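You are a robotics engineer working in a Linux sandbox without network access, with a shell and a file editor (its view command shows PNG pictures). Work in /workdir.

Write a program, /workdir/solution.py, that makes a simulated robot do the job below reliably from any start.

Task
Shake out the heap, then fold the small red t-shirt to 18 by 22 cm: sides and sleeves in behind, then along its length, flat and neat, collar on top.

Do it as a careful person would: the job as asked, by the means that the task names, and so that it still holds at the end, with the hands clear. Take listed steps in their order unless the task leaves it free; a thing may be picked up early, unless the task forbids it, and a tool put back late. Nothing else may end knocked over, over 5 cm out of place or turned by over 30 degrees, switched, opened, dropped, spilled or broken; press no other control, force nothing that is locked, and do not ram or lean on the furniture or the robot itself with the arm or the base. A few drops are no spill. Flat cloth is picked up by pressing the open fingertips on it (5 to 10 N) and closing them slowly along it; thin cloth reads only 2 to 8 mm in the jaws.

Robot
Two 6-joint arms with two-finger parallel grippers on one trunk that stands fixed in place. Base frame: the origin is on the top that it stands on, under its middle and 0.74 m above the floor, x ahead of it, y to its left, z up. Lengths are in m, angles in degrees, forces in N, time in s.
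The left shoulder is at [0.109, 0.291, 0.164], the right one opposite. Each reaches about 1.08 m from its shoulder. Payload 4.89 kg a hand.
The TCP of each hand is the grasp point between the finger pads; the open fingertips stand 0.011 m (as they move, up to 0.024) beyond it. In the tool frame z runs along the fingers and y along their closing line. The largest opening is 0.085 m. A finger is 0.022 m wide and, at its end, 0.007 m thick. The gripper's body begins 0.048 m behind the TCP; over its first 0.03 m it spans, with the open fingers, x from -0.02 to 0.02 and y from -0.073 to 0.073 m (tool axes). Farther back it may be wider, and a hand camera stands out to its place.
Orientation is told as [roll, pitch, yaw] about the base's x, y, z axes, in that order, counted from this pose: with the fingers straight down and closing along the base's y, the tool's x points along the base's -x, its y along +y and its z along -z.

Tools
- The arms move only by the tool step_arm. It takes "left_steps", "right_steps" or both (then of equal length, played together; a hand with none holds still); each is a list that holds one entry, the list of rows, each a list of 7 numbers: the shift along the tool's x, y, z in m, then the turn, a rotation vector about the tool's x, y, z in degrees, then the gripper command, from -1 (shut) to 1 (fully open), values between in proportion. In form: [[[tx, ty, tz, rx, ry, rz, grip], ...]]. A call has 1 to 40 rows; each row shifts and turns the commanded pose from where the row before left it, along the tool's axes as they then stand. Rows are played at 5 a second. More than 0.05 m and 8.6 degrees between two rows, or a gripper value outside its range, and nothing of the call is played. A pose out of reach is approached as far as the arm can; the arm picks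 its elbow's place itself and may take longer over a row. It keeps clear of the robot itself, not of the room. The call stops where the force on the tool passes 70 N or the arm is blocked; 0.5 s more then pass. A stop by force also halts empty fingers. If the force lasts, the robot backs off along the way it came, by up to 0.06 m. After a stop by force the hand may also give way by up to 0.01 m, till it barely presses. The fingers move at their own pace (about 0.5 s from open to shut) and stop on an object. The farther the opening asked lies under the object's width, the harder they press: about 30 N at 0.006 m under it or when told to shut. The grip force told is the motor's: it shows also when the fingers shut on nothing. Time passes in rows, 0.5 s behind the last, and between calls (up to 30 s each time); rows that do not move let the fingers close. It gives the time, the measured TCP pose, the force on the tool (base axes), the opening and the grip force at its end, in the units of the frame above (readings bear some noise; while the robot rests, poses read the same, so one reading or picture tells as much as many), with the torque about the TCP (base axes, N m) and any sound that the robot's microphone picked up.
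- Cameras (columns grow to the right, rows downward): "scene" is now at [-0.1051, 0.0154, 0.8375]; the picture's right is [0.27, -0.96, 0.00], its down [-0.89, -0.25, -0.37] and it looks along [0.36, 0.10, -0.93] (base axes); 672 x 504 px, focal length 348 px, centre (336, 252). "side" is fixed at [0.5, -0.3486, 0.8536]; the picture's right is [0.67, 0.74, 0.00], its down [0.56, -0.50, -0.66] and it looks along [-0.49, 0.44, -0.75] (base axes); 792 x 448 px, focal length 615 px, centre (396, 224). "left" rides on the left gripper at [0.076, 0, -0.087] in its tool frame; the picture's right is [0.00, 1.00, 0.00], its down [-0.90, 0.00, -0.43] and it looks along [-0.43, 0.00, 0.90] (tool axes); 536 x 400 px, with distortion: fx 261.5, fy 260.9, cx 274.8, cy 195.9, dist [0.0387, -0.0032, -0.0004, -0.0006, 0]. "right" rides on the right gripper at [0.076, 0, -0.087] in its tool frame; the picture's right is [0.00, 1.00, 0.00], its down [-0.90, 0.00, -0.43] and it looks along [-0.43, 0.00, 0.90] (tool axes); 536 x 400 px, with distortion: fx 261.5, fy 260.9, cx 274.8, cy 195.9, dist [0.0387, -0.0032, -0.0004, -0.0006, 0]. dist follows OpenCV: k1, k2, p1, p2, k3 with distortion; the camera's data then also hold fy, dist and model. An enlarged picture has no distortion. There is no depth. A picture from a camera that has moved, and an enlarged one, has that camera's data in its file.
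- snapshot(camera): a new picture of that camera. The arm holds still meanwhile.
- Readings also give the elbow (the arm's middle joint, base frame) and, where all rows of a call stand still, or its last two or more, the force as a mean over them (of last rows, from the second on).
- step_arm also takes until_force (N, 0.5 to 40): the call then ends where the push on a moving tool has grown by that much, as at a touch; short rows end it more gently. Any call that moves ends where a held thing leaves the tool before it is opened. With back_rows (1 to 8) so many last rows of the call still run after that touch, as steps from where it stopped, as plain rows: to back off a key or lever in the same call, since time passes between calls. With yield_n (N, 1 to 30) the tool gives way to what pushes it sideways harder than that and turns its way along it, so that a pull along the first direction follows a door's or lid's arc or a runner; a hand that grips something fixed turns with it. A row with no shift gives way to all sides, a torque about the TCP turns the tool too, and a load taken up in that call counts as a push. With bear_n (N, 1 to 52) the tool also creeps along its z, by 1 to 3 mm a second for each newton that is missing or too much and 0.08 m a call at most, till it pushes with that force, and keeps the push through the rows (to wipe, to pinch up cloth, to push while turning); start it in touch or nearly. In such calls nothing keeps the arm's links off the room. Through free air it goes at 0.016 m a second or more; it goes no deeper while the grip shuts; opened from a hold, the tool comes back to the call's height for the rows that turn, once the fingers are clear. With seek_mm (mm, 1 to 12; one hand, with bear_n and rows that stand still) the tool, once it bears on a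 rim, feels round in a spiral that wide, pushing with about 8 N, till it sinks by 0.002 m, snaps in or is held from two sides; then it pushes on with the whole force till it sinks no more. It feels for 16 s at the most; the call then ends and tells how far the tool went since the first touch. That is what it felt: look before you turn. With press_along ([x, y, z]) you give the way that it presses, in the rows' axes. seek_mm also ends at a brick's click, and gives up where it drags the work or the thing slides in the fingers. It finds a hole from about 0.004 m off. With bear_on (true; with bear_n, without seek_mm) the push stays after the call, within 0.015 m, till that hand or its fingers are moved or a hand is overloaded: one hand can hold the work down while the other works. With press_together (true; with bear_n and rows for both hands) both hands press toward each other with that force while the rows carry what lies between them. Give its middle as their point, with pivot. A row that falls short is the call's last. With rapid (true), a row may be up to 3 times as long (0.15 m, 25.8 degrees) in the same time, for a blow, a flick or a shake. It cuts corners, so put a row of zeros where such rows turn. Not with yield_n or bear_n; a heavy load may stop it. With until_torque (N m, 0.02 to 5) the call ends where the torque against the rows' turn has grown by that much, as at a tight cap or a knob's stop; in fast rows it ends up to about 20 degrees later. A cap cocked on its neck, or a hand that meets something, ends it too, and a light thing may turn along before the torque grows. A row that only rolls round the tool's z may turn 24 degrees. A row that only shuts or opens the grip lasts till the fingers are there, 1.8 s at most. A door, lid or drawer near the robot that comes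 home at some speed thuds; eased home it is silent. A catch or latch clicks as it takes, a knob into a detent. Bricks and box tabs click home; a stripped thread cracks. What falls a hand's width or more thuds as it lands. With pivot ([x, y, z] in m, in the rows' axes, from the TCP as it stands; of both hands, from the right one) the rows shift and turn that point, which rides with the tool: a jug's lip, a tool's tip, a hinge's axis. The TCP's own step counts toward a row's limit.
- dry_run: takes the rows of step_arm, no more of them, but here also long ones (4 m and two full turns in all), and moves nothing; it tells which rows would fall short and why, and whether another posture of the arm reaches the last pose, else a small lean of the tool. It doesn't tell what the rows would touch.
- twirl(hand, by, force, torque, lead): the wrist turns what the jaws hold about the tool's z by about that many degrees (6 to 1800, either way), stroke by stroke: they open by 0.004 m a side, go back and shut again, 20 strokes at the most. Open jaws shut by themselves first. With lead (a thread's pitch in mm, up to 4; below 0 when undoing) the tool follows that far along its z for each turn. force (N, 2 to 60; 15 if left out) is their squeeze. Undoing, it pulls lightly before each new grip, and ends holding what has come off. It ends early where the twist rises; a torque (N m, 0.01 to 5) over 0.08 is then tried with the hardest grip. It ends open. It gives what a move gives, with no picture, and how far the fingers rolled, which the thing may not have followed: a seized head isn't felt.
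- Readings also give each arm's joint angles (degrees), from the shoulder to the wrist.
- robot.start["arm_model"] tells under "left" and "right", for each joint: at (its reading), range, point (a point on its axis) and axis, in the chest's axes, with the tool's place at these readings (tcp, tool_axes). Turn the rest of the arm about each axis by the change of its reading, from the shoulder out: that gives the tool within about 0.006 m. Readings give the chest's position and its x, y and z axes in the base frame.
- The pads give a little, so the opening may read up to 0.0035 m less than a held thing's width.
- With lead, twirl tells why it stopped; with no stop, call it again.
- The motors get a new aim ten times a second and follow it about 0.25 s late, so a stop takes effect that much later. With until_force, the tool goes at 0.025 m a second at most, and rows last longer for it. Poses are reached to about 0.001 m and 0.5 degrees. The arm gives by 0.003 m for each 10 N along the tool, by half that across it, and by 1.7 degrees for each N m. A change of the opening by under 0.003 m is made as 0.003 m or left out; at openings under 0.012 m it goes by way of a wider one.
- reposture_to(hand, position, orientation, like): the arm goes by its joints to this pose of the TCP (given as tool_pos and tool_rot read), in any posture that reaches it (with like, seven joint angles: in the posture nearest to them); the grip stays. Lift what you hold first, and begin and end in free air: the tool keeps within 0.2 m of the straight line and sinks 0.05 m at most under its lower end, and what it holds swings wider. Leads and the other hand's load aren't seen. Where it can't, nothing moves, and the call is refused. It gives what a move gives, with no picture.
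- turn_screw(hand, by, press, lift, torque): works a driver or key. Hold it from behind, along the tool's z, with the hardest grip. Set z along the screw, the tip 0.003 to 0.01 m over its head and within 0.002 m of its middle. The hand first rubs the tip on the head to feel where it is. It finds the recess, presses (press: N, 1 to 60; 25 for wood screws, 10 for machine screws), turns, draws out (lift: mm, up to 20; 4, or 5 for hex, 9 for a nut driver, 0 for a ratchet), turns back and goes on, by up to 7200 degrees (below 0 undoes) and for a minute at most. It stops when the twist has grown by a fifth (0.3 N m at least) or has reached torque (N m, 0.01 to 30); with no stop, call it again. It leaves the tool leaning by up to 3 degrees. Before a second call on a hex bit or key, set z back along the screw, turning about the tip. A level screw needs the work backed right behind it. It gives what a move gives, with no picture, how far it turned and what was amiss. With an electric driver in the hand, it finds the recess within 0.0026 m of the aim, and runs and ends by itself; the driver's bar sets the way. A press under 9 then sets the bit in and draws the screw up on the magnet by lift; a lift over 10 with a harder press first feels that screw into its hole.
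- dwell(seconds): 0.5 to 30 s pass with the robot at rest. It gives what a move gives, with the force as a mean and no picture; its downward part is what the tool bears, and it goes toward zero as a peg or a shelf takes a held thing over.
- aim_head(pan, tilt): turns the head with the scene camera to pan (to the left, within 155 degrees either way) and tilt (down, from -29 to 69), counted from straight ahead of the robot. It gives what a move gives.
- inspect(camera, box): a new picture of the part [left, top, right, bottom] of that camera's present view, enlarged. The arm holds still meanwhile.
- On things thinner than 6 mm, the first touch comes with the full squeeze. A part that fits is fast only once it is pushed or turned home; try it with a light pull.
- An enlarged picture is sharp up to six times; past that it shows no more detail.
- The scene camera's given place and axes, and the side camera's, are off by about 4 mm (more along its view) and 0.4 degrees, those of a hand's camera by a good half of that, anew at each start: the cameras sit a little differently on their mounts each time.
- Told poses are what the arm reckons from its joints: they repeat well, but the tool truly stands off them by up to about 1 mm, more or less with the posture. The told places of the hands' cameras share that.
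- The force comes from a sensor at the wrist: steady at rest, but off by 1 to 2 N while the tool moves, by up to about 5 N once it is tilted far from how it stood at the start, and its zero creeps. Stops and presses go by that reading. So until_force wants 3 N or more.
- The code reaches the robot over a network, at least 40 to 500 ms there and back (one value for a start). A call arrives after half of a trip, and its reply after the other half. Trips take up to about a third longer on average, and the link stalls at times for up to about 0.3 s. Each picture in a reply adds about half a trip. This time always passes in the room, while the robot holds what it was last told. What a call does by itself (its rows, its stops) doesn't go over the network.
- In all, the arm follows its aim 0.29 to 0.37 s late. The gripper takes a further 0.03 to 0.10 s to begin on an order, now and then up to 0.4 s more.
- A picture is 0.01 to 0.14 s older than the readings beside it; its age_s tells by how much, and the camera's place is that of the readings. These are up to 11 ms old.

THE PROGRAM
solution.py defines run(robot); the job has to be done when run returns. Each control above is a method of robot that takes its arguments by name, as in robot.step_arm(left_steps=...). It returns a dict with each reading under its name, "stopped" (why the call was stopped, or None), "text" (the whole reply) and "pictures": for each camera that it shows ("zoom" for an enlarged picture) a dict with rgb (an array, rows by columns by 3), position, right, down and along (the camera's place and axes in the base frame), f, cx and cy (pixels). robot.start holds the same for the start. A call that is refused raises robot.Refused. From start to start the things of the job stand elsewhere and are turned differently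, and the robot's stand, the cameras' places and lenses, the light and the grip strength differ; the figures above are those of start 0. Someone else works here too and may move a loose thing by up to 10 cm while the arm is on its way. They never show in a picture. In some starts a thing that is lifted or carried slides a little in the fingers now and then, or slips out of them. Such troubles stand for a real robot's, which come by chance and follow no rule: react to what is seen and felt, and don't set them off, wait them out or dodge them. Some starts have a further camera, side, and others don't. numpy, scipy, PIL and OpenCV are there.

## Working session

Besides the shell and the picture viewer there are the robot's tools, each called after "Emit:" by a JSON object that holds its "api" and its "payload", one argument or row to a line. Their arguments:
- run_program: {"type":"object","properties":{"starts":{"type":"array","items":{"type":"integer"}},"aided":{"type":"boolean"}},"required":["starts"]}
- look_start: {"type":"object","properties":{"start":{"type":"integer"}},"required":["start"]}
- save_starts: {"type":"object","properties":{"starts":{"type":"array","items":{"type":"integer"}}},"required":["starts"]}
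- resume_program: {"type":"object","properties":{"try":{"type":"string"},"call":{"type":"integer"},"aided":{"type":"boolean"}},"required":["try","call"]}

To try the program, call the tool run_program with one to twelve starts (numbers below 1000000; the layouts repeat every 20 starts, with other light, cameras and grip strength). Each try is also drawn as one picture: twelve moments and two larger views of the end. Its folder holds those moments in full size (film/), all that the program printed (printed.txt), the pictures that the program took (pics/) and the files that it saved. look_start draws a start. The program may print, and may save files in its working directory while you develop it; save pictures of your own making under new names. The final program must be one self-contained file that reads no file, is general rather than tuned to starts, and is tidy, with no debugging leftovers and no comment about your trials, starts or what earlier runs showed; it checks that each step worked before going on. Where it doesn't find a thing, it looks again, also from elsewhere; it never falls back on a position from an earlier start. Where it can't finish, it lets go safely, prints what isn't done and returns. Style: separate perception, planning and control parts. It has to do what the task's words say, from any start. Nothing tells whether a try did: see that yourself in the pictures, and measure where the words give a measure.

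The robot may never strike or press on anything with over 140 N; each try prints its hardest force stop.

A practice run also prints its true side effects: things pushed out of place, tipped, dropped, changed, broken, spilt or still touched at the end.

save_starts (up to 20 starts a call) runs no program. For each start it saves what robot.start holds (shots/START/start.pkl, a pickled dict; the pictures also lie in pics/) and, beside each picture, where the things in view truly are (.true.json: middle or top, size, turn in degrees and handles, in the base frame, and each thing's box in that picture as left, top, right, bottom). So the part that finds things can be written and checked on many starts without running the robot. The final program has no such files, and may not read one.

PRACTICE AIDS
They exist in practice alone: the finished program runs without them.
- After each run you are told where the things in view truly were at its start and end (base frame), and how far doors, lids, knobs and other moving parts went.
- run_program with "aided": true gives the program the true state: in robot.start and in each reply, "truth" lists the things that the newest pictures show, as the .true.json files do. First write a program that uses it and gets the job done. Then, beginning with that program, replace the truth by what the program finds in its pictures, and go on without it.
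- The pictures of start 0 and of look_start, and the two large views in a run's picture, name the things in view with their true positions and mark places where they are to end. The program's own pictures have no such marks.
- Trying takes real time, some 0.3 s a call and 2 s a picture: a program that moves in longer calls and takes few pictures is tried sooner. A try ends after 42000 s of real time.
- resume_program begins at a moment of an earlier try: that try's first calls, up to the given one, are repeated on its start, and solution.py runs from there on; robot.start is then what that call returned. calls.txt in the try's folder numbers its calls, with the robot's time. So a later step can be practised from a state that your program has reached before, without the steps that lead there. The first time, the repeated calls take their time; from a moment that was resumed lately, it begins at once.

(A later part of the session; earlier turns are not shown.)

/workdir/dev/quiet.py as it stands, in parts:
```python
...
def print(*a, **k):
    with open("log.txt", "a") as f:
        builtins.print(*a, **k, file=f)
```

```bash
cd /workdir; sed -n 860,1272p solution.py
```

```text
# --------------------------------------------------------------------------

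OPEN_WIDTH, FIRM_HOLD = 0.085, 0.0017
BOTH = np.array([True, True])
COMPLIANCE = np.array([0.00015, 0.00015, 0.0003])


class Arms:
    """Plays paths on the robot and keeps track of where the hands were told to be."""

    def __init__(self, robot):
        self.robot = robot
        self.state = np.zeros((2, 6))
        self.opening = np.full(2, OPEN_WIDTH)
        self.read(robot.start)

    def read(self, reply):
        """Take in a reply's readings. Gives how far the hands are from where they were sent."""
        self.widths = np.array([reply[hand + "_grip_width"] for hand in HANDS])
        self.holding = (self.widths > 0.0005) & (self.opening == 0)
        forces = np.array([reply[hand + "_contact_force"] for hand in HANDS])
        poses = np.array([[*reply[hand + "_tool_pos"], *np.radians(reply[hand + "_tool_rot"])] for hand in HANDS])
        poses[:, :3] += FINGERTIP * tool_axes(poses)[:, :, 2] - COMPLIANCE * forces
        off = np.column_stack([poses[:, :3] - self.state[:, :3], wrap(poses[:, 3:] - self.state[:, 3:])])
        # The told orientation is truer than a reading under load, unless the hand was stopped.
        off[np.abs(off[:, 3:]).max(1) < 0.025, 3:] = 0
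        self.state = self.state + off
        return np.linalg.norm(off[:, :3], axis=1).max()

    def steps(self, poses, openings):
        """The rows of step_arm for both hands: shifts and turns along the tool's own axes."""
        poses = np.concatenate([self.state[None], poses])
        axes = tool_axes(poses)
        tcp = poses[..., :3] - FINGERTIP * axes[..., 2]
        steps = {}
        for arm, hand in enumerate(HANDS):
            back = axes[:-1, arm].transpose(0, 2, 1)
            shifts = np.einsum("nij,nj->ni", back, np.diff(tcp[:, arm], axis=0))
            turns = Rotation.from_matrix(back @ axes[1:, arm]).as_rotvec(degrees=True)
            grips = np.clip(2 * openings[:, arm] / OPEN_WIDTH - 1, -1, 1)
            steps[hand + "_steps"] = [np.column_stack([shifts, turns, grips]).tolist()]
        return steps

    def play(self, path, openings=None, **options):
        """Move along a path, to its end or to a touch that was asked for."""
        openings = np.broadcast_to(self.opening if openings is None else openings, (len(path), 2))
        share = 3 if options.get("rapid") else 1
        rows, state = [], self.state
        for goal, opening in zip(path, openings):
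            rows += [(pose, opening) for pose in join([state, goal], 0.049 * share, 0.144 * share)[1:]]
            state = goal
        for first in range(0, len(rows), 40):
            poses, gaps = map(np.array, zip(*rows[first:first + 40]))
            try:
                reply = self.robot.step_arm(**self.steps(poses, gaps), **options)
            except self.robot.Refused as refusal:
                raise Setback(f"a move was refused: {refusal}") from refusal
            self.state, self.opening = poses[-1], gaps[-1]
            missed, stop = self.read(reply), reply["stopped"]
            if stop and "until_force" in options and "as much as was asked" in stop:
                return
            if stop:
                raise (Slip if "left the tool" in stop else Setback)(stop)
            if missed > 0.03:
                raise Setback("a hand fell short of its path")

    def carry(self, path, **options):
        """Play a path with cloth in both hands."""
        self.play(path, **options)
        if not self.holding.all():
            raise Slip("the cloth has left a hand")

    def row_of(self, path):
        """The row of a path that the hands are nearest to."""
        return np.linalg.norm(path[..., :3] - self.state[:, :3], axis=-1).sum(1).argmin()

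    def play_on(self, path):
        """Play what is left of a path, even if the cloth slips out meanwhile."""
        for _ in range(len(HANDS) + 1):
            with contextlib.suppress(Slip):
                return self.play(path[self.row_of(path):])

    def travel(self, goal, room, opening=None):
        self.play(travel_path(self.state, goal, room)[1:], opening)

    def move(self, hands, pose, step, **options):
        """Move the marked hands straight to their part of a pose."""
        self.play(join([self.state, np.where(hands[:, None], pose, self.state)], step)[1:], **options)

    def touch(self, pose, thickness, hands=BOTH):
        """Set the fingertips down on cloth about this thick."""
        self.move(hands, raised(pose, thickness + 0.01), 0.03)
        self.move(hands, raised(pose, -0.004), 0.005, until_force=4)

    def pinch(self):
        """Press the open fingertips on the cloth and close them slowly. Marks the hands that got no firm hold."""
        openings = np.vstack([self.opening, np.linspace(self.opening, 0, 5)])
        self.play([self.state] * len(openings), openings, bear_n=8)
        self.play_on(self.state[None])
        return self.widths < FIRM_HOLD

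    def reopen(self, hands, opening):
        """Open the marked hands just off the cloth, so that they do not rub it back."""
        with contextlib.suppress(Slip):
            self.move(hands, raised(self.state, 0.008), 0.01)
        self.release(opening * hands)

    def stroke(self, path):
        """Slide the touching fingertips along a path, pressing lightly."""
        self.play(self.state + (path - path[0]) * [1, 1, 0, 0, 0, 0], bear_n=4)

    def release(self, opening):
        self.play([self.state] * 2, opening)

    def sweep_off(self, sweep, opening):
        self.release(0.016)
        self.play(sweep, opening)


class Cameras:
    """The head's camera and those on the hands."""

    AIMS = ((0, 58), (0, 68), (25, 62), (-25, 62))

    def __init__(self, robot):
        self.robot = robot
        self.aim = self.whole = None

    def snapshot(self, camera):
        return self.robot.snapshot(camera=camera)["pictures"][camera]

    def turn_head(self, aim):
        if aim != self.aim:
            self.robot.aim_head(pan=aim[0], tilt=aim[1])
            self.aim, self.whole = aim, self.snapshot("scene")

    def enlarged(self, points):
        """A new, enlarged picture of the head's camera that takes in these points."""
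        self.turn_head(self.AIMS[0])
        pixels = project(self.whole, points)
        size = self.whole["rgb"].shape[1::-1]
        box = np.r_[pixels.min(0).clip(0, size), pixels.max(0).clip(0, size)].round().astype(int)
        return self.robot.inspect(camera="scene", box=box.tolist())["pictures"]["zoom"]

    def search(self, read):
        """What read makes of the first whole picture that suits it, looking one way after another."""
        for aim in self.AIMS:
            self.aim = None
            self.turn_head(aim)
            try:
                return read(self.whole)
            except Setback as setback:
                last = setback
        raise last

    def find_shirt(self, room):
        """The outline of the shirt on the table, and the picture that shows it."""
        def read(picture):
            return shirt_on_table(picture, room), picture

        try:
            return read(self.enlarged([[x, y, 0] for x in (0.03, room.far) for y in (-0.28, 0.36)]))
        except Setback:
            return self.search(read)


# --------------------------------------------------------------------------
# The job
# --------------------------------------------------------------------------

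FOLDS = (("fold one side in", functools.partial(side_fold, 1)),
         ("fold the other side in", functools.partial(side_fold, -1)),
         ("fold along the length", length_fold))
CROSSWISE, LENGTHWISE = np.eye(2)
MOST_ATTEMPTS, MOST_LIFTS = 3, 14
SIZE_TOLERANCE = 0.025
# Seen aslant, the packet's height adds about this much to its width and its length.
SEEN_SIDES = (0.015, 0.005)


class Job:
    """The steps in their order, each with the look that tells whether it worked."""

    def __init__(self, robot):
        self.arms, self.cameras = Arms(robot), Cameras(robot)
        self.room = self.cameras.search(lambda picture: Room(picture, robot_capsules(self.arms.state)))
        self.outline = self.picture = self.last_held = None
        self.likely_along = CROSSWISE
        self.lifts = self.misses = 0
        self.left_to_do = []

    def park(self):
        """Take the hands out of the view; if they are stuck, first give the arms more room."""
        try:
            self.arms.travel(park_pose(self.arms.state, self.room), self.room)
        except Setback:
            self.arms.play(relax(raised(self.arms.state, 0.03)[None], ROAM, self.room, spare=0.025))
            self.arms.travel(park_pose(self.arms.state, self.room), self.room)

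    def look(self):
        self.park()
        self.outline, self.picture = self.cameras.find_shirt(self.room)

    def look_at_shirt(self):
        self.look()
        return Shirt(self.outline, self.picture, self.likely_along)

    def let_go(self):
        """Set down what the hands hold and open them."""
        if self.arms.holding.any():
            with contextlib.suppress(Setback):
                self.arms.play_on(set_down_path(self.arms.state, self.arms.holding, self.room))
        if not self.arms.opening.all():
            self.arms.release(LIFT_OPENING)

    @property
    def depth(self):
        """How much farther in the cloth is gripped after misses."""
        return 0.004 * (self.misses % 4)

    def touch(self, path, opening, thickness):
        """Touch the cloth as planned, corrected by the hands' own view. Gives the path that begins there."""
        self.arms.travel(path[0], self.room, opening)
        pictures = [self.cameras.snapshot(hand) for hand in HANDS]
        shift, fit = cloth_shift(self.outline, pictures, path[1, :, :2])
        if fit > 0.7:
            path = path + np.r_[shift, 0, 0, 0, 0]
        elif not self.misses:
            raise Setback("the shirt is not where it was seen")
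        self.arms.touch(path[1], thickness)
        return path[1:]

    def take(self, path, opening, thickness):
        """Pinch the cloth with both hands. Gives the path that begins there, and whether one had to try twice."""
        path = self.touch(path, opening, thickness)
        missed = self.arms.pinch()
        if missed.any():
            self.arms.reopen(missed, opening + 0.006)
            self.arms.touch(path[0], thickness, missed)
            if self.arms.pinch().any():
                self.arms.release(opening)
                raise Setback("a hand has pinched too little cloth")
        return path, missed.any()

    def shake(self, path, widest):
        """Lift the cloth, draw it taut and shake it. Gives how far it hangs down."""
        self.lifts += 1
        self.arms.carry(path[1:np.argmax(path[:, 0, 2]) + 1])
        self.arms.carry(stretch_path(self.arms.state, widest)[1:], until_force=3)
        self.arms.carry(shake_path(self.arms.state), rapid=True)
        view = [[HANG[0], HANG[1] + side * 0.3, z] for side in (1, -1) for z in (0.0, HANG[2] + 0.02)]
        return hanging_length(self.cameras.enlarged(view), self.arms.state)

    def lay(self, wishes):
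        path = first_possible(lambda wish: lay_path(wish, self.room), wishes)
        self.arms.play(path[1:-SWEEP_ROWS])
        self.last_held = self.arms.state[:, :2]
        self.arms.sweep_off(path[-SWEEP_ROWS:], 0.03)
        self.likely_along = CROSSWISE if abs(bar_angle(path[-1])) < 1 else LENGTHWISE
        self.misses = 0

    def lift_by_corners(self):
        pairs = corner_grips(self.outline, self.last_held, self.depth)[self.misses // 4:]
        path = first_possible(lambda grips: plan_pinch(grips, lambda pinch, _: lift_path(pinch), self.room), pairs)
        path, _ = self.take(path, LIFT_OPENING, 0.015)
        older_first = np.argsort(hung_by(path[0, :, :2], self.last_held))
        length = self.shake(path, 0.54)
        wishes = crosswise_lays(self.arms.state, length, self.room)
        if hand_span(self.arms.state) < 0.36 and length > 0.33:
            angles = (math.pi / 2, -math.pi / 2)
            wishes = lengthwise_lays(self.arms.state, angles, min(length, 0.45), self.room) + wishes
        self.lay(wishes)
        self.last_held = self.last_held[older_first]

    def lift_by_hem(self, hem, turn_over):
        path = plan_pinch(hem_grips(self.outline, hem, self.depth),
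                          lambda pinch, _: hem_carry(pinch, hem, turn_over, self.room), self.room)
        path, _ = self.take(path, LIFT_OPENING, 0.005)
        length = self.shake(path, HEM_SPAN + 0.04)
        angles = [hem_lay_angle(path[0], hem, turn_over)]
        self.lay(lengthwise_lays(self.arms.state, angles, SHIRT_LENGTH, self.room)
                 + crosswise_lays(self.arms.state, length, self.room))

    def draw_out_sleeves(self, body):
        path = first_possible(
            lambda way: plan_pinch(sleeve_strokes(self.outline, body, self.room, heading(way)), stroke_path, self.room),
            (body.left, body.along))
        self.arms.stroke(self.touch(path, 0.0, 0.015))

    def can_fold(self, body):
        try:
            for _, choose in FOLDS:
                plan_fold(choose(self.outline, body, self.room, 0), self.room)
        except Setback:
            return False
        return True

    def shake_out(self):
        """Lift, shake and lay the shirt till it lies open on its front. Gives its body frame."""
        self.lifts = self.misses = hem_tries = smoothings = 0
        while self.misses < 10:
            shirt, shaken = self.look_at_shirt(), self.lifts > 0
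            if shaken and shirt.is_face_down and shirt.sleeve_reach < SLEEVE_OUT - 0.015:
                with contextlib.suppress(Setback):
                    self.draw_out_sleeves(shirt.body)
                shirt = self.look_at_shirt()
            if shaken and shirt.is_face_down:
                lies_well = shirt.is_smooth and shirt.body.along @ LENGTHWISE > 0.97
                if (lies_well or smoothings >= 2 or self.lifts >= MOST_LIFTS) and self.can_fold(shirt.body):
                    return shirt.body
                smoothings += 1
            if self.lifts >= MOST_LIFTS:
                break
            if shirt.is_open and not self.misses:
                hem_tries = 0
            try:
                if shirt.hem_is_spread and hem_tries < 3:
                    hem_tries += 1
                    self.lift_by_hem(shirt.hem, turn_over=not shirt.is_face_down)
                else:
                    hem_tries = 0
                    self.lift_by_corners()
            except Setback as setback:
                print("Trying again:", setback)
                self.misses += 1
                self.let_go()
        raise Setback("the shirt could not be laid open")

    def carry_over(self, fold):
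        """Take a flap over its line; if it slips on the way there, take it back."""
        path, twice = self.take(plan_fold(fold, self.room), fold.opening, 0.015)
        arch, sweep = np.split(shortened(path, fold) if twice else path, [-SWEEP_ROWS])
        try:
            for part in np.split(arch[1:], [len(arch) // 3]):
                self.arms.carry(part)
        except Slip as slip:
            if self.arms.row_of(arch) < 0.75 * len(arch):
                self.arms.play_on(np.concatenate([arch[:0:-1], [raised(arch[0], 0.006)]]))
                self.arms.sweep_off(with_sweep(self.arms.state[None], -fold.inward, 0.005)[1:], 0.03)
                raise Setback("the cloth has slipped") from slip
            self.arms.play_on(arch)
        self.arms.sweep_off(sweep, 0.016 + fold.sweep / 4)
        self.arms.play(unhook_path(self.arms.state, fold, self.room)[1:])

    def look_for(self, ring, body, tolerance):
        """Look for a shirt with this outline, wherever it now lies. Gives its body frame."""
        self.look()
        shape = np.column_stack(body.measure(np.vstack([ring, ring[:1]])))
        body, misfit = self.outline.match(shape, body.along)
        if misfit > tolerance:
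            raise Setback("the shirt has not the shape that it should have")
        return body

    def fold(self, choose, body):
        """Make one fold and check it. Gives the body frame as it then lies."""
        for self.misses in range(4):
            fold, ring = choose(self.outline, body, self.room, self.depth), self.outline.ring
            try:
                self.carry_over(fold)
            except Setback as setback:
                print("Trying again:", setback)
                self.let_go()
                body = self.look_for(ring, body, 0.018)
            else:
                return self.look_for(ring[(ring - fold.line) @ fold.inward > 0], body, 0.014)
        raise Setback("the cloth could not be taken over the fold")

    def pat_flat(self, body):
        """Press the folded shirt down. Gives the body frame as it then lies."""
        try:
            path = pat_path(self.arms.state, Frame(self.outline.centre, body.along), self.room)
            self.arms.travel(path[0], self.room, PAT_OPENING)
            self.arms.play(path[1:])
        except Setback as setback:
            print("Not patted flat all over:", setback)
        return self.look_for(self.outline.ring, body, 0.014)

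    def check_packet(self, body):
        width, length, filled = packet_size(self.outline, body)
        width, length = width - SEEN_SIDES[0], length - SEEN_SIDES[1]
        size = f"{100 * width:.1f} by {100 * length:.1f} cm"
        if max(abs(width - FOLDED_WIDTH), abs(length - FOLDED_LENGTH)) > SIZE_TOLERANCE or filled < 0.85:
            raise Setback(f"the packet measures {size} and fills {filled:.0%} of that")
        if creased_share(self.picture, self.outline, body) > 0.03:
            raise Setback("the packet's top is not smooth")
        if collar_seam(self.picture, self.outline, body) < 0.031:
            raise Setback("the collar does not lie flat on top")
        print("The shirt is folded to", size)

    def attempt(self):
        self.left_to_do = ["shake out"] + [name for name, _ in FOLDS]
        body = self.shake_out()
        for _, choose in FOLDS:
            del self.left_to_do[0]
            body = self.fold(choose, body)
        self.check_packet(self.pat_flat(body))


def run(robot):
    try:
        job = Job(robot)
    except Setback as setback:
        print("Nothing is done:", setback)
        return
    for _ in range(MOST_ATTEMPTS):
        try:
            return job.attempt()
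        except Setback as setback:
            print("Setback:", setback)
            with contextlib.suppress(Setback):
                job.let_go()
                job.park()
    print("Not done:", ", ".join(job.left_to_do))
```

```bash
cd /workdir; cat dev/finals.py; cat dev/build.sh; cat dev/mk.sh; cat dev/res.sh; wc -l src/*; cat dev/dbg.py | head -80
```

```text
import sys,glob,ast,re; sys.path.insert(0,'/workdir/dev')
from S import *; import util
ims=[]
for run in sys.argv[1].split(','):
  for d in sorted(glob.glob(f'/workdir/runs/{run}_start*'),key=lambda d:int(d.split('start')[-1])):
    fs=sorted(glob.glob(d+'/pics/*zoom.png'),key=lambda f:int(f.split('/')[-1].split('_')[0]))
    try: L=open(d+'/log.txt').read()
    except: L=open(d+'/printed.txt').read()
    if 'packet' not in L and 'folded to' not in L: continue
    p=util.load(fs[-1][:-4])
    try: o=red_outline(p,Grid((0,-0.5),(0.7,0.5),0.002))
    except Setback: continue
    c=o.centre; res=float(sys.argv[3]) if len(sys.argv)>3 else 0.001
    g=Grid(c-[0.13,0.15],c+[0.13-res/2,0.15-res/2],res,origin=(0,0,0.02))
    im=g.draw(p)[::-1,::-1,::-1].copy()
    im=np.clip(im*(200/np.percentile(im[...,2][im[...,2]>1.8*im[...,1].astype(float)],95)),0,255).astype(np.uint8)
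    cv2.putText(im,d.split('/')[-1].replace('_start','/'),(3,16),0,0.55,(255,255,255),2); ims.append(im)
cv2.imwrite('/workdir/dev/v.jpg',util.grid(ims,int(sys.argv[2])),[1,92])
#!/bin/bash
# build.sh extra files...  -> solution.py (dev build); no arguments: the final file
cd /workdir; cat src/p0.py src/p1.py src/p2a.py src/p2b.py src/p3.py src/p4.py > dev/S.py
if [ $# = 0 ]; then cp dev/S.py solution.py; else cat dev/S.py dev/quiet.py dev/ids.py "$@" > solution.py; fi
#!/bin/bash
# mk.sh "starts face0" "starts face1" [pattern]
export OMP_NUM_THREADS=1; P=${3:-'Trying\|Setback\|folded\|FAILED\|Not done'}
(cd /tmp/m0; rm -f log.txt; FACE=0 python3 /workdir/dev/mock1.py $1; grep "$P" log.txt) > /tmp/o0 2>&1 &
(cd /tmp/m1; rm -f log.txt; FACE=1 python3 /workdir/dev/mock1.py $2; grep "$P" log.txt) > /tmp/o1 2>&1; wait; cat /tmp/o0 /tmp/o1 | cut -c1-260
#!/bin/bash
cd /workdir; date; f=$(ls -d runs/$1*|head -1)/log.txt; grep "^final\|SETBACK\|^shift\|^widths\|TEXT\|^edges\|^shirt" $f | cut -c1-200; grep TRUTH $f | grep -o "'top_z': [0-9.]*\|'neck.*" | paste - - | uniq | tail -${2:-3}
   51 src/p0.py
  301 src/p1.py
  155 src/p2a.py
  348 src/p2b.py
  168 src/p3.py
  249 src/p4.py
 1272 total

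def cnames():
    L=LINKS; n=[]
    n+=[f"{h} slack {k}" for h in "LR" for k in ("radius","near","reach","bend","roll")]
    n+=[f"{h} self {k}" for h in "LR" for k in L[5:]]
    n+=[f"{h} mast {k}" for h in "LR" for k in L[2:]]
    n+=[f"arm-arm L {k}" for k in L[1:]]
    n+=[f"{h} far {k} {e}" for h in "LR" for k in L[1:] for e in (0,1)]
    n+=[f"{h} rightwall {k} {e}" for h in "LR" for k in L[1:] for e in (0,1)]
    n+=[f"{h} thing {k} {e}" for h in "LR" for e in (0,1) for k in L[5:]]
    n+=[f"{h} table {k} {e}" for h in "LR" for e in (0,1) for k in L[5:-1]]
    return n
_relax=relax; _cl=clearances; _last=[None]
def clearances(states, room):
    c=_cl(states, room)
    if len(c)==_last[0]: _last.append((states,c))
    return c
def relax(path, give, room, **k):
    _last[:]=[len(path)]
    try: return _relax(path, give, room, **k)
    except Setback:
        for tag,(s,c) in (("first",_last[1]),("last",_last[-1])):
            r,k=np.unravel_index(c.argmin(),c.shape)
            print("  DBG",tag,"row",r,"of",len(path),cnames()[k],round(c[r,k],3),s[r,:,:3].round(3).tolist(),np.degrees(s[r,:,3:]).round().tolist())
        raise
```

```bash
cd /workdir; python3 dev/finals.py 038,039 6 0.001; python3 -c "
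from PIL import Image; print(Image.open('dev/v.jpg').size)"
```

```text
(1800, 1040)
```

View /workdir/dev/v.jpg

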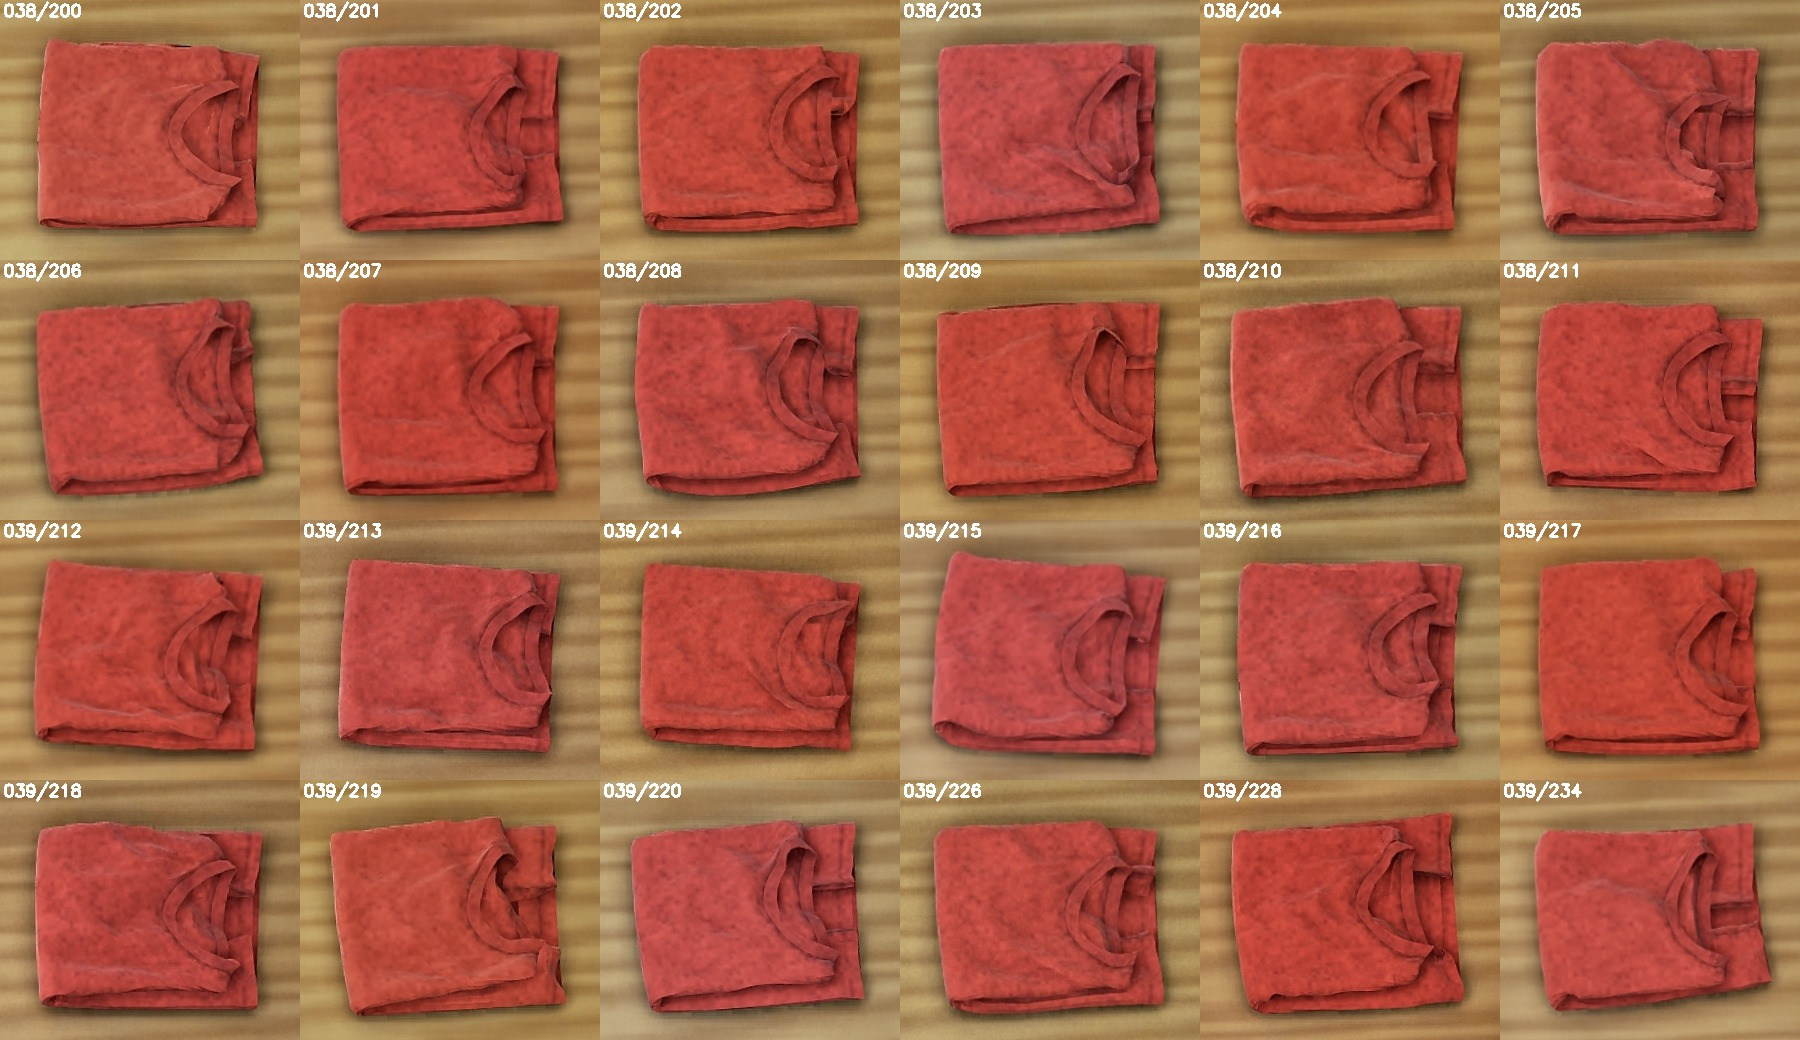

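Emit:
{"api": "run_program", "payload": {
  "starts": [5301,17442,28763,40924,61185,73306,99527,131648,264769,390810,555931,871052]
}}

```text
start 5301: the program ran to its end; ended at 285 s after 100 calls; force stops 0; side effects: none; picture: runs/040_start5301/film.png
truly, at the start (base frame, m): small red t-shirt middle [0.232, 0.052, 0.032], its own corners (two of the hem, then the upper outer ends) [[0.311, 0.056, 0.001], [0.239, 0.047, 0.001], [0.183, 0.15, 0.001], [0.287, -0.025, 0.001]], the middle of its top edge [0.148, 0.074, 0.005], 20% lying open; welcome sign middle [0.617, -0.114, 0.025], turned -90.0 degrees; ironing basket middle [0.472, -0.413, 0.045], turned 2.0 degrees
truly, at the end (base frame, m): small red t-shirt middle [0.363, -0.07, 0.011], its own corners (two of the hem, then the upper outer ends) [[0.383, -0.182, 0.017], [0.333, -0.189, 0.016], [0.403, -0.065, 0.022], [0.395, -0.064, 0.011]], the middle of its top edge [0.356, -0.161, 0.013], 28% lying open; ironing basket middle [0.472, -0.413, 0.045], turned 2.0 degrees; welcome sign middle [0.617, -0.114, 0.025], turned -90.0 degrees
The shirt is folded to 17.9 by 21.6 cm

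start 17442: the program ran to its end; ended at 207 s after 91 calls; force stops 0; side effects: none; picture: runs/040_start17442/film.png
truly, at the start (base frame, m): small red t-shirt middle [0.238, 0.07, 0.032], its own corners (two of the hem, then the upper outer ends) [[0.159, 0.066, 0.001], [0.231, 0.075, 0.001], [0.287, -0.028, 0.001], [0.183, 0.147, 0.001]], the middle of its top edge [0.322, 0.048, 0.005], 20% lying open; welcome sign middle [0.617, -0.114, 0.025], turned -90.0 degrees
truly, at the end (base frame, m): small red t-shirt middle [0.378, -0.093, 0.011], its own corners (two of the hem, then the upper outer ends) [[0.423, -0.203, 0.021], [0.366, -0.204, 0.012], [0.426, -0.081, 0.015], [0.377, -0.098, 0.008]], the middle of its top edge [0.378, -0.189, 0.006], 28% lying open; ironing basket middle [0.454, -0.409, 0.045], turned 0.0 degrees; welcome sign middle [0.617, -0.114, 0.025], turned -90.0 degrees
The shirt is folded to 18.1 by 21.8 cm

start 28763: the program ran to its end; ended at 234 s after 99 calls; force stops 0; side effects: none; picture: runs/040_start28763/film.png
truly, at the start (base frame, m): small red t-shirt middle [0.232, 0.052, 0.032], its own corners (two of the hem, then the upper outer ends) [[0.311, 0.056, 0.001], [0.239, 0.047, 0.001], [0.183, 0.15, 0.001], [0.287, -0.025, 0.001]], the middle of its top edge [0.148, 0.074, 0.005], 20% lying open; welcome sign middle [0.617, -0.114, 0.025], turned -90.0 degrees
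truly, at the end (base frame, m): small red t-shirt middle [0.36, -0.064, 0.011], its own corners (two of the hem, then the upper outer ends) [[0.388, -0.172, 0.016], [0.343, -0.174, 0.015], [0.404, -0.063, 0.021], [0.376, -0.07, 0.005]], the middle of its top edge [0.369, -0.162, 0.012], 28% lying open; ironing basket middle [0.517, -0.411, 0.045], turned 0.0 degrees; welcome sign middle [0.617, -0.114, 0.025], turned -90.0 degrees
The shirt is folded to 18.3 by 21.5 cm

start 40924: the program ran to its end; ended at 208 s after 91 calls; force stops 0; side effects: none; picture: runs/040_start40924/film.png
truly, at the start (base frame, m): small red t-shirt middle [0.238, 0.07, 0.032], its own corners (two of the hem, then the upper outer ends) [[0.159, 0.066, 0.001], [0.231, 0.075, 0.001], [0.287, -0.028, 0.001], [0.183, 0.147, 0.001]], the middle of its top edge [0.322, 0.048, 0.005], 20% lying open; welcome sign middle [0.617, -0.114, 0.025], turned -90.0 degrees
truly, at the end (base frame, m): small red t-shirt middle [0.361, -0.081, 0.011], its own corners (two of the hem, then the upper outer ends) [[0.389, -0.189, 0.018], [0.336, -0.19, 0.004], [0.412, -0.089, 0.013], [0.34, -0.096, 0.005]], the middle of its top edge [0.362, -0.179, 0.006], 27% lying open; ironing basket middle [0.507, -0.414, 0.045], turned -1.0 degrees; welcome sign middle [0.617, -0.114, 0.025], turned -90.0 degrees
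The shirt is folded to 17.5 by 21.3 cm

start 61185: the program ran to its end; ended at 273 s after 113 calls; force stops 0; side effects: none; picture: runs/040_start61185/film.png
truly, at the start (base frame, m): small red t-shirt middle [0.232, 0.052, 0.032], its own corners (two of the hem, then the upper outer ends) [[0.311, 0.056, 0.001], [0.239, 0.047, 0.001], [0.183, 0.15, 0.001], [0.287, -0.025, 0.001]], the middle of its top edge [0.148, 0.074, 0.005], 20% lying open; welcome sign middle [0.617, -0.114, 0.025], turned -90.0 degrees; ironing basket middle [0.517, -0.411, 0.045], turned 0.0 degrees
truly, at the end (base frame, m): small red t-shirt middle [0.387, -0.049, 0.011], its own corners (two of the hem, then the upper outer ends) [[0.436, -0.174, 0.023], [0.367, -0.163, 0.014], [0.431, -0.03, 0.025], [0.438, -0.041, 0.014]], the middle of its top edge [0.369, -0.134, 0.012], 28% lying open; ironing basket middle [0.517, -0.411, 0.045], turned 0.0 degrees; welcome sign middle [0.617, -0.114, 0.025], turned -90.0 degrees
The shirt is folded to 17.1 by 22.4 cm

start 73306: the program ran to its end; ended at 248 s after 107 calls; force stops 0; side effects: none; picture: runs/040_start73306/film.png
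truly, at the start (base frame, m): small red t-shirt middle [0.182, 0.052, 0.032], its own corners (two of the hem, then the upper outer ends) [[0.261, 0.056, 0.001], [0.189, 0.047, 0.001], [0.133, 0.15, 0.001], [0.237, -0.025, 0.001]], the middle of its top edge [0.098, 0.074, 0.005], 20% lying open; welcome sign middle [0.567, -0.114, 0.025], turned -90.0 degrees
truly, at the end (base frame, m): small red t-shirt middle [0.306, -0.079, 0.011], its own corners (two of the hem, then the upper outer ends) [[0.333, -0.195, 0.018], [0.276, -0.189, 0.013], [0.362, -0.075, 0.015], [0.284, -0.069, 0.011]], the middle of its top edge [0.309, -0.173, 0.01], 27% lying open; ironing basket middle [0.472, -0.401, 0.045], turned 1.0 degrees; welcome sign middle [0.567, -0.114, 0.025], turned -90.0 degrees
The shirt is folded to 17.5 by 21.6 cm

start 99527: the program ran to its end; ended at 216 s after 92 calls; force stops 0; side effects: none; picture: runs/040_start99527/film.png
truly, at the start (base frame, m): small red t-shirt middle [0.238, 0.07, 0.032], its own corners (two of the hem, then the upper outer ends) [[0.159, 0.066, 0.001], [0.231, 0.075, 0.001], [0.287, -0.028, 0.001], [0.183, 0.147, 0.001]], the middle of its top edge [0.322, 0.048, 0.005], 20% lying open; welcome sign middle [0.617, -0.114, 0.025], turned -90.0 degrees
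truly, at the end (base frame, m): small red t-shirt middle [0.345, -0.064, 0.011], its own corners (two of the hem, then the upper outer ends) [[0.37, -0.184, 0.009], [0.31, -0.19, 0.016], [0.398, -0.051, 0.018], [0.345, -0.067, 0.014]], the middle of its top edge [0.333, -0.146, 0.008], 29% lying open; ironing basket middle [0.523, -0.416, 0.045], turned -1.0 degrees; welcome sign middle [0.617, -0.114, 0.025], turned -90.0 degrees
The shirt is folded to 18.1 by 22.2 cm

start 131648: the program ran to its end; ended at 202 s after 91 calls; force stops 0; side effects: none; picture: runs/040_start131648/film.png
truly, at the start (base frame, m): small red t-shirt middle [0.188, 0.07, 0.032], its own corners (two of the hem, then the upper outer ends) [[0.109, 0.066, 0.001], [0.181, 0.075, 0.001], [0.237, -0.028, 0.001], [0.133, 0.147, 0.001]], the middle of its top edge [0.272, 0.048, 0.005], 20% lying open; welcome sign middle [0.567, -0.114, 0.025], turned -90.0 degrees
truly, at the end (base frame, m): small red t-shirt middle [0.313, -0.092, 0.012], its own corners (two of the hem, then the upper outer ends) [[0.326, -0.197, 0.007], [0.301, -0.195, 0.013], [0.34, -0.1, 0.025], [0.355, -0.044, 0.009]], the middle of its top edge [0.328, -0.197, 0.011], 26% lying open; ironing basket middle [0.467, -0.411, 0.045], turned 0.0 degrees; welcome sign middle [0.567, -0.114, 0.025], turned -90.0 degrees
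The shirt is folded to 17.8 by 22.0 cm

start 264769: the program ran to its end; ended at 254 s after 107 calls; force stops 0; side effects: none; picture: runs/040_start264769/film.png
truly, at the start (base frame, m): small red t-shirt middle [0.232, 0.052, 0.032], its own corners (two of the hem, then the upper outer ends) [[0.311, 0.056, 0.001], [0.239, 0.047, 0.001], [0.183, 0.15, 0.001], [0.287, -0.025, 0.001]], the middle of its top edge [0.148, 0.074, 0.005], 20% lying open; welcome sign middle [0.617, -0.114, 0.025], turned -90.0 degrees; ironing basket middle [0.517, -0.411, 0.045], turned 0.0 degrees
truly, at the end (base frame, m): small red t-shirt middle [0.352, -0.063, 0.012], its own corners (two of the hem, then the upper outer ends) [[0.378, -0.174, 0.015], [0.325, -0.179, 0.014], [0.407, -0.048, 0.021], [0.371, -0.052, 0.013]], the middle of its top edge [0.342, -0.148, 0.007], 27% lying open; ironing basket middle [0.517, -0.411, 0.045], turned 0.0 degrees; welcome sign middle [0.617, -0.114, 0.025], turned -90.0 degrees
The shirt is folded to 16.7 by 21.7 cm

start 390810: the program ran to its end; ended at 198 s after 91 calls; force stops 0; side effects: none; picture: runs/040_start390810/film.png
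truly, at the start (base frame, m): small red t-shirt middle [0.288, 0.07, 0.032], its own corners (two of the hem, then the upper outer ends) [[0.209, 0.065, 0.001], [0.281, 0.074, 0.001], [0.337, -0.028, 0.001], [0.233, 0.147, 0.001]], the middle of its top edge [0.372, 0.048, 0.005], 20% lying open; welcome sign middle [0.667, -0.114, 0.025], turned -90.0 degrees; ironing basket middle [0.567, -0.411, 0.045], turned 0.0 degrees
truly, at the end (base frame, m): small red t-shirt middle [0.357, -0.089, 0.011], its own corners (two of the hem, then the upper outer ends) [[0.399, -0.203, 0.011], [0.332, -0.192, 0.006], [0.401, -0.089, 0.021], [0.398, -0.075, 0.009]], the middle of its top edge [0.377, -0.185, 0.006], 28% lying open; ironing basket middle [0.567, -0.411, 0.045], turned 0.0 degrees; welcome sign middle [0.667, -0.114, 0.025], turned -90.0 degrees
The shirt is folded to 18.6 by 21.6 cm

start 555931: the program ran to its end; ended at 277 s after 108 calls; force stops 0; side effects: none; picture: runs/040_start555931/film.png
truly, at the start (base frame, m): small red t-shirt middle [0.232, 0.052, 0.032], its own corners (two of the hem, then the upper outer ends) [[0.311, 0.056, 0.001], [0.239, 0.047, 0.001], [0.183, 0.15, 0.001], [0.287, -0.025, 0.001]], the middle of its top edge [0.148, 0.074, 0.005], 20% lying open; welcome sign middle [0.617, -0.114, 0.025], turned -90.0 degrees; ironing basket middle [0.512, -0.404, 0.045], turned -1.0 degrees
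truly, at the end (base frame, m): small red t-shirt middle [0.384, -0.068, 0.012], its own corners (two of the hem, then the upper outer ends) [[0.423, -0.188, 0.036], [0.367, -0.17, 0.013], [0.444, -0.066, 0.016], [0.399, -0.049, 0.005]], the middle of its top edge [0.372, -0.156, 0.021], 28% lying open; ironing basket middle [0.512, -0.404, 0.045], turned -1.0 degrees; welcome sign middle [0.617, -0.114, 0.025], turned -90.0 degrees
The shirt is folded to 17.0 by 22.1 cm

start 871052: the program ran to its end; ended at 205 s after 91 calls; force stops 0; side effects: none; picture: runs/040_start871052/film.png
truly, at the start (base frame, m): small red t-shirt middle [0.238, 0.07, 0.032], its own corners (two of the hem, then the upper outer ends) [[0.159, 0.066, 0.001], [0.231, 0.075, 0.001], [0.287, -0.028, 0.001], [0.183, 0.147, 0.001]], the middle of its top edge [0.322, 0.048, 0.005], 20% lying open; welcome sign middle [0.617, -0.114, 0.025], turned -90.0 degrees
truly, at the end (base frame, m): small red t-shirt middle [0.369, -0.075, 0.011], its own corners (two of the hem, then the upper outer ends) [[0.399, -0.194, 0.011], [0.336, -0.18, 0.007], [0.417, -0.079, 0.02], [0.407, -0.038, 0.009]], the middle of its top edge [0.355, -0.17, 0.008], 27% lying open; ironing basket middle [0.51, -0.402, 0.045], turned -1.0 degrees; welcome sign middle [0.617, -0.114, 0.025], turned -90.0 degrees
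The shirt is folded to 18.3 by 22.0 cm
```

```bash
cd /workdir; cmp solution.py dev/clean_038.py && echo same; python3 dev/finals.py 040 4 0.0007; for d in runs/040_*; do echo "$d: $(cat $d/printed.txt | tr '\n' ' ')"; done; grep -il "left the tool\|thud" runs/040_*/calls.txt
```

```text
same
runs/040_start131648: The shirt is folded to 17.8 by 22.0 cm 
runs/040_start17442: The shirt is folded to 18.1 by 21.8 cm 
runs/040_start264769: The shirt is folded to 16.7 by 21.7 cm 
runs/040_start28763: The shirt is folded to 18.3 by 21.5 cm 
runs/040_start390810: The shirt is folded to 18.6 by 21.6 cm 
runs/040_start40924: The shirt is folded to 17.5 by 21.3 cm 
runs/040_start5301: The shirt is folded to 17.9 by 21.6 cm 
runs/040_start555931: The shirt is folded to 17.0 by 22.1 cm 
runs/040_start61185: The shirt is folded to 17.1 by 22.4 cm 
runs/040_start73306: The shirt is folded to 17.5 by 21.6 cm 
runs/040_start871052: The shirt is folded to 18.3 by 22.0 cm 
runs/040_start99527: The shirt is folded to 18.1 by 22.2 cm 
```

View /workdir/dev/v.jpg

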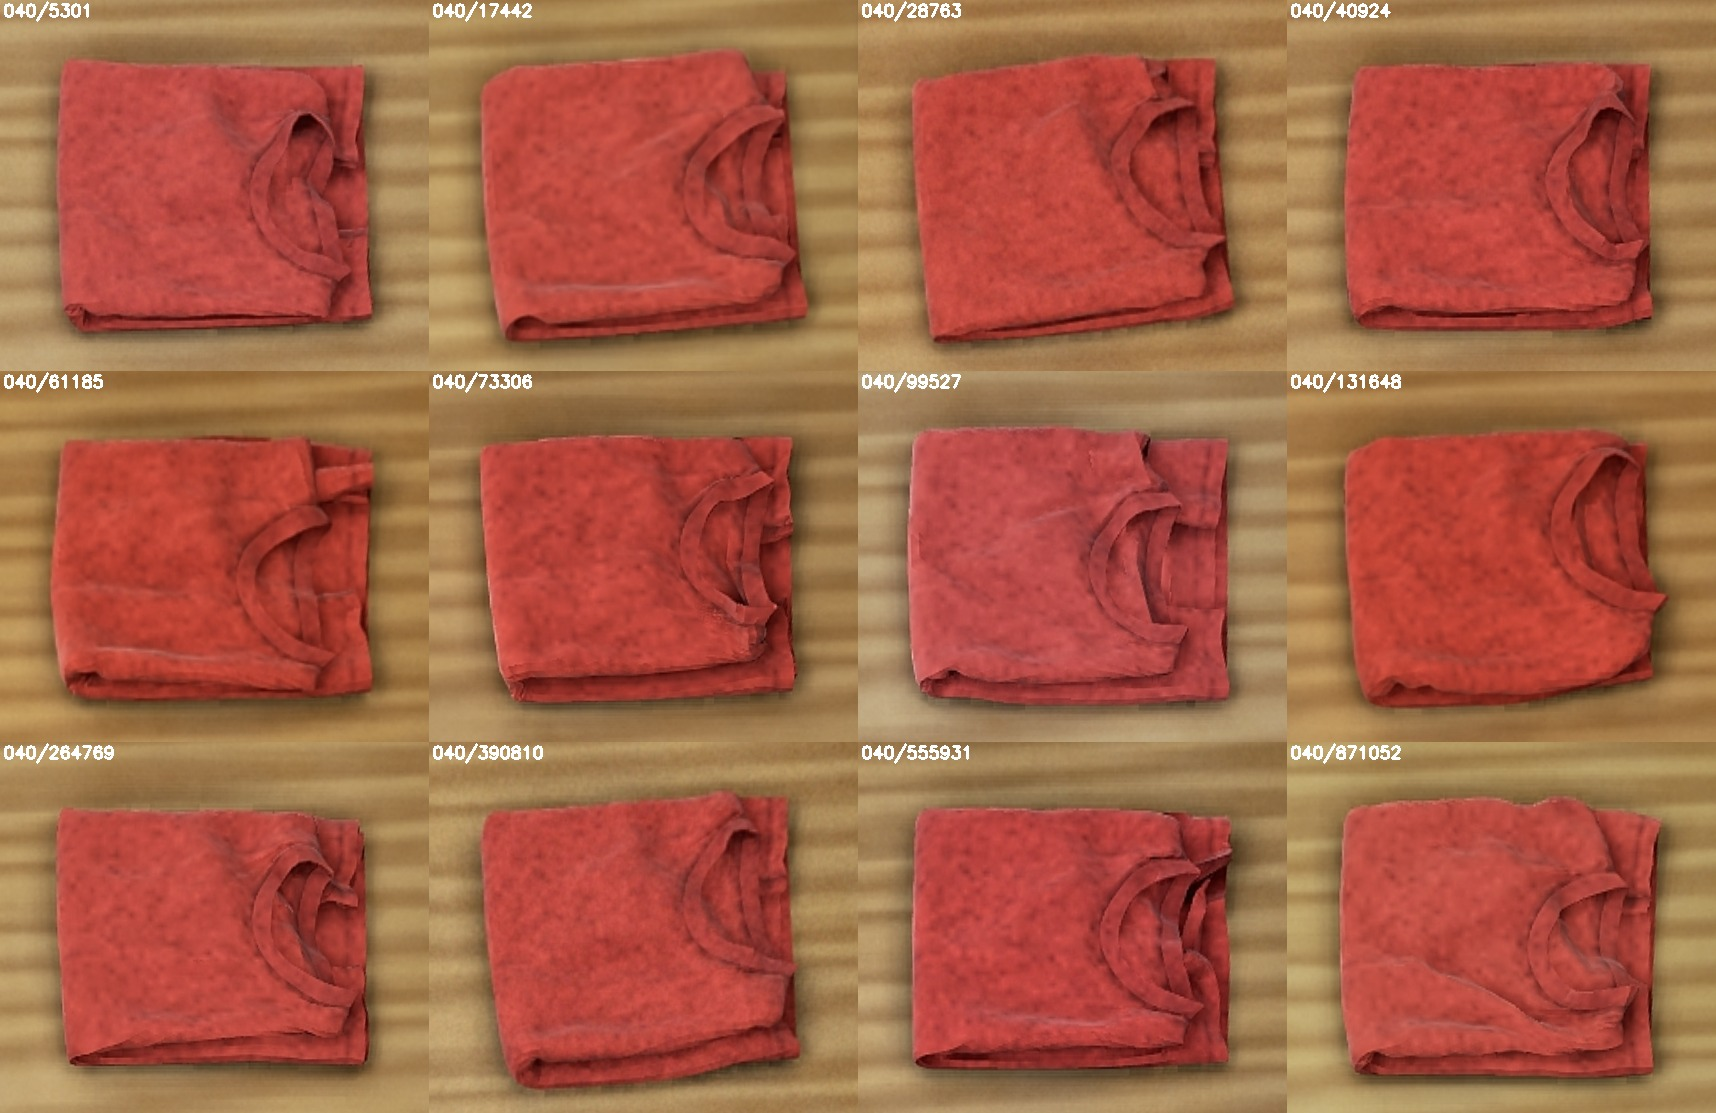

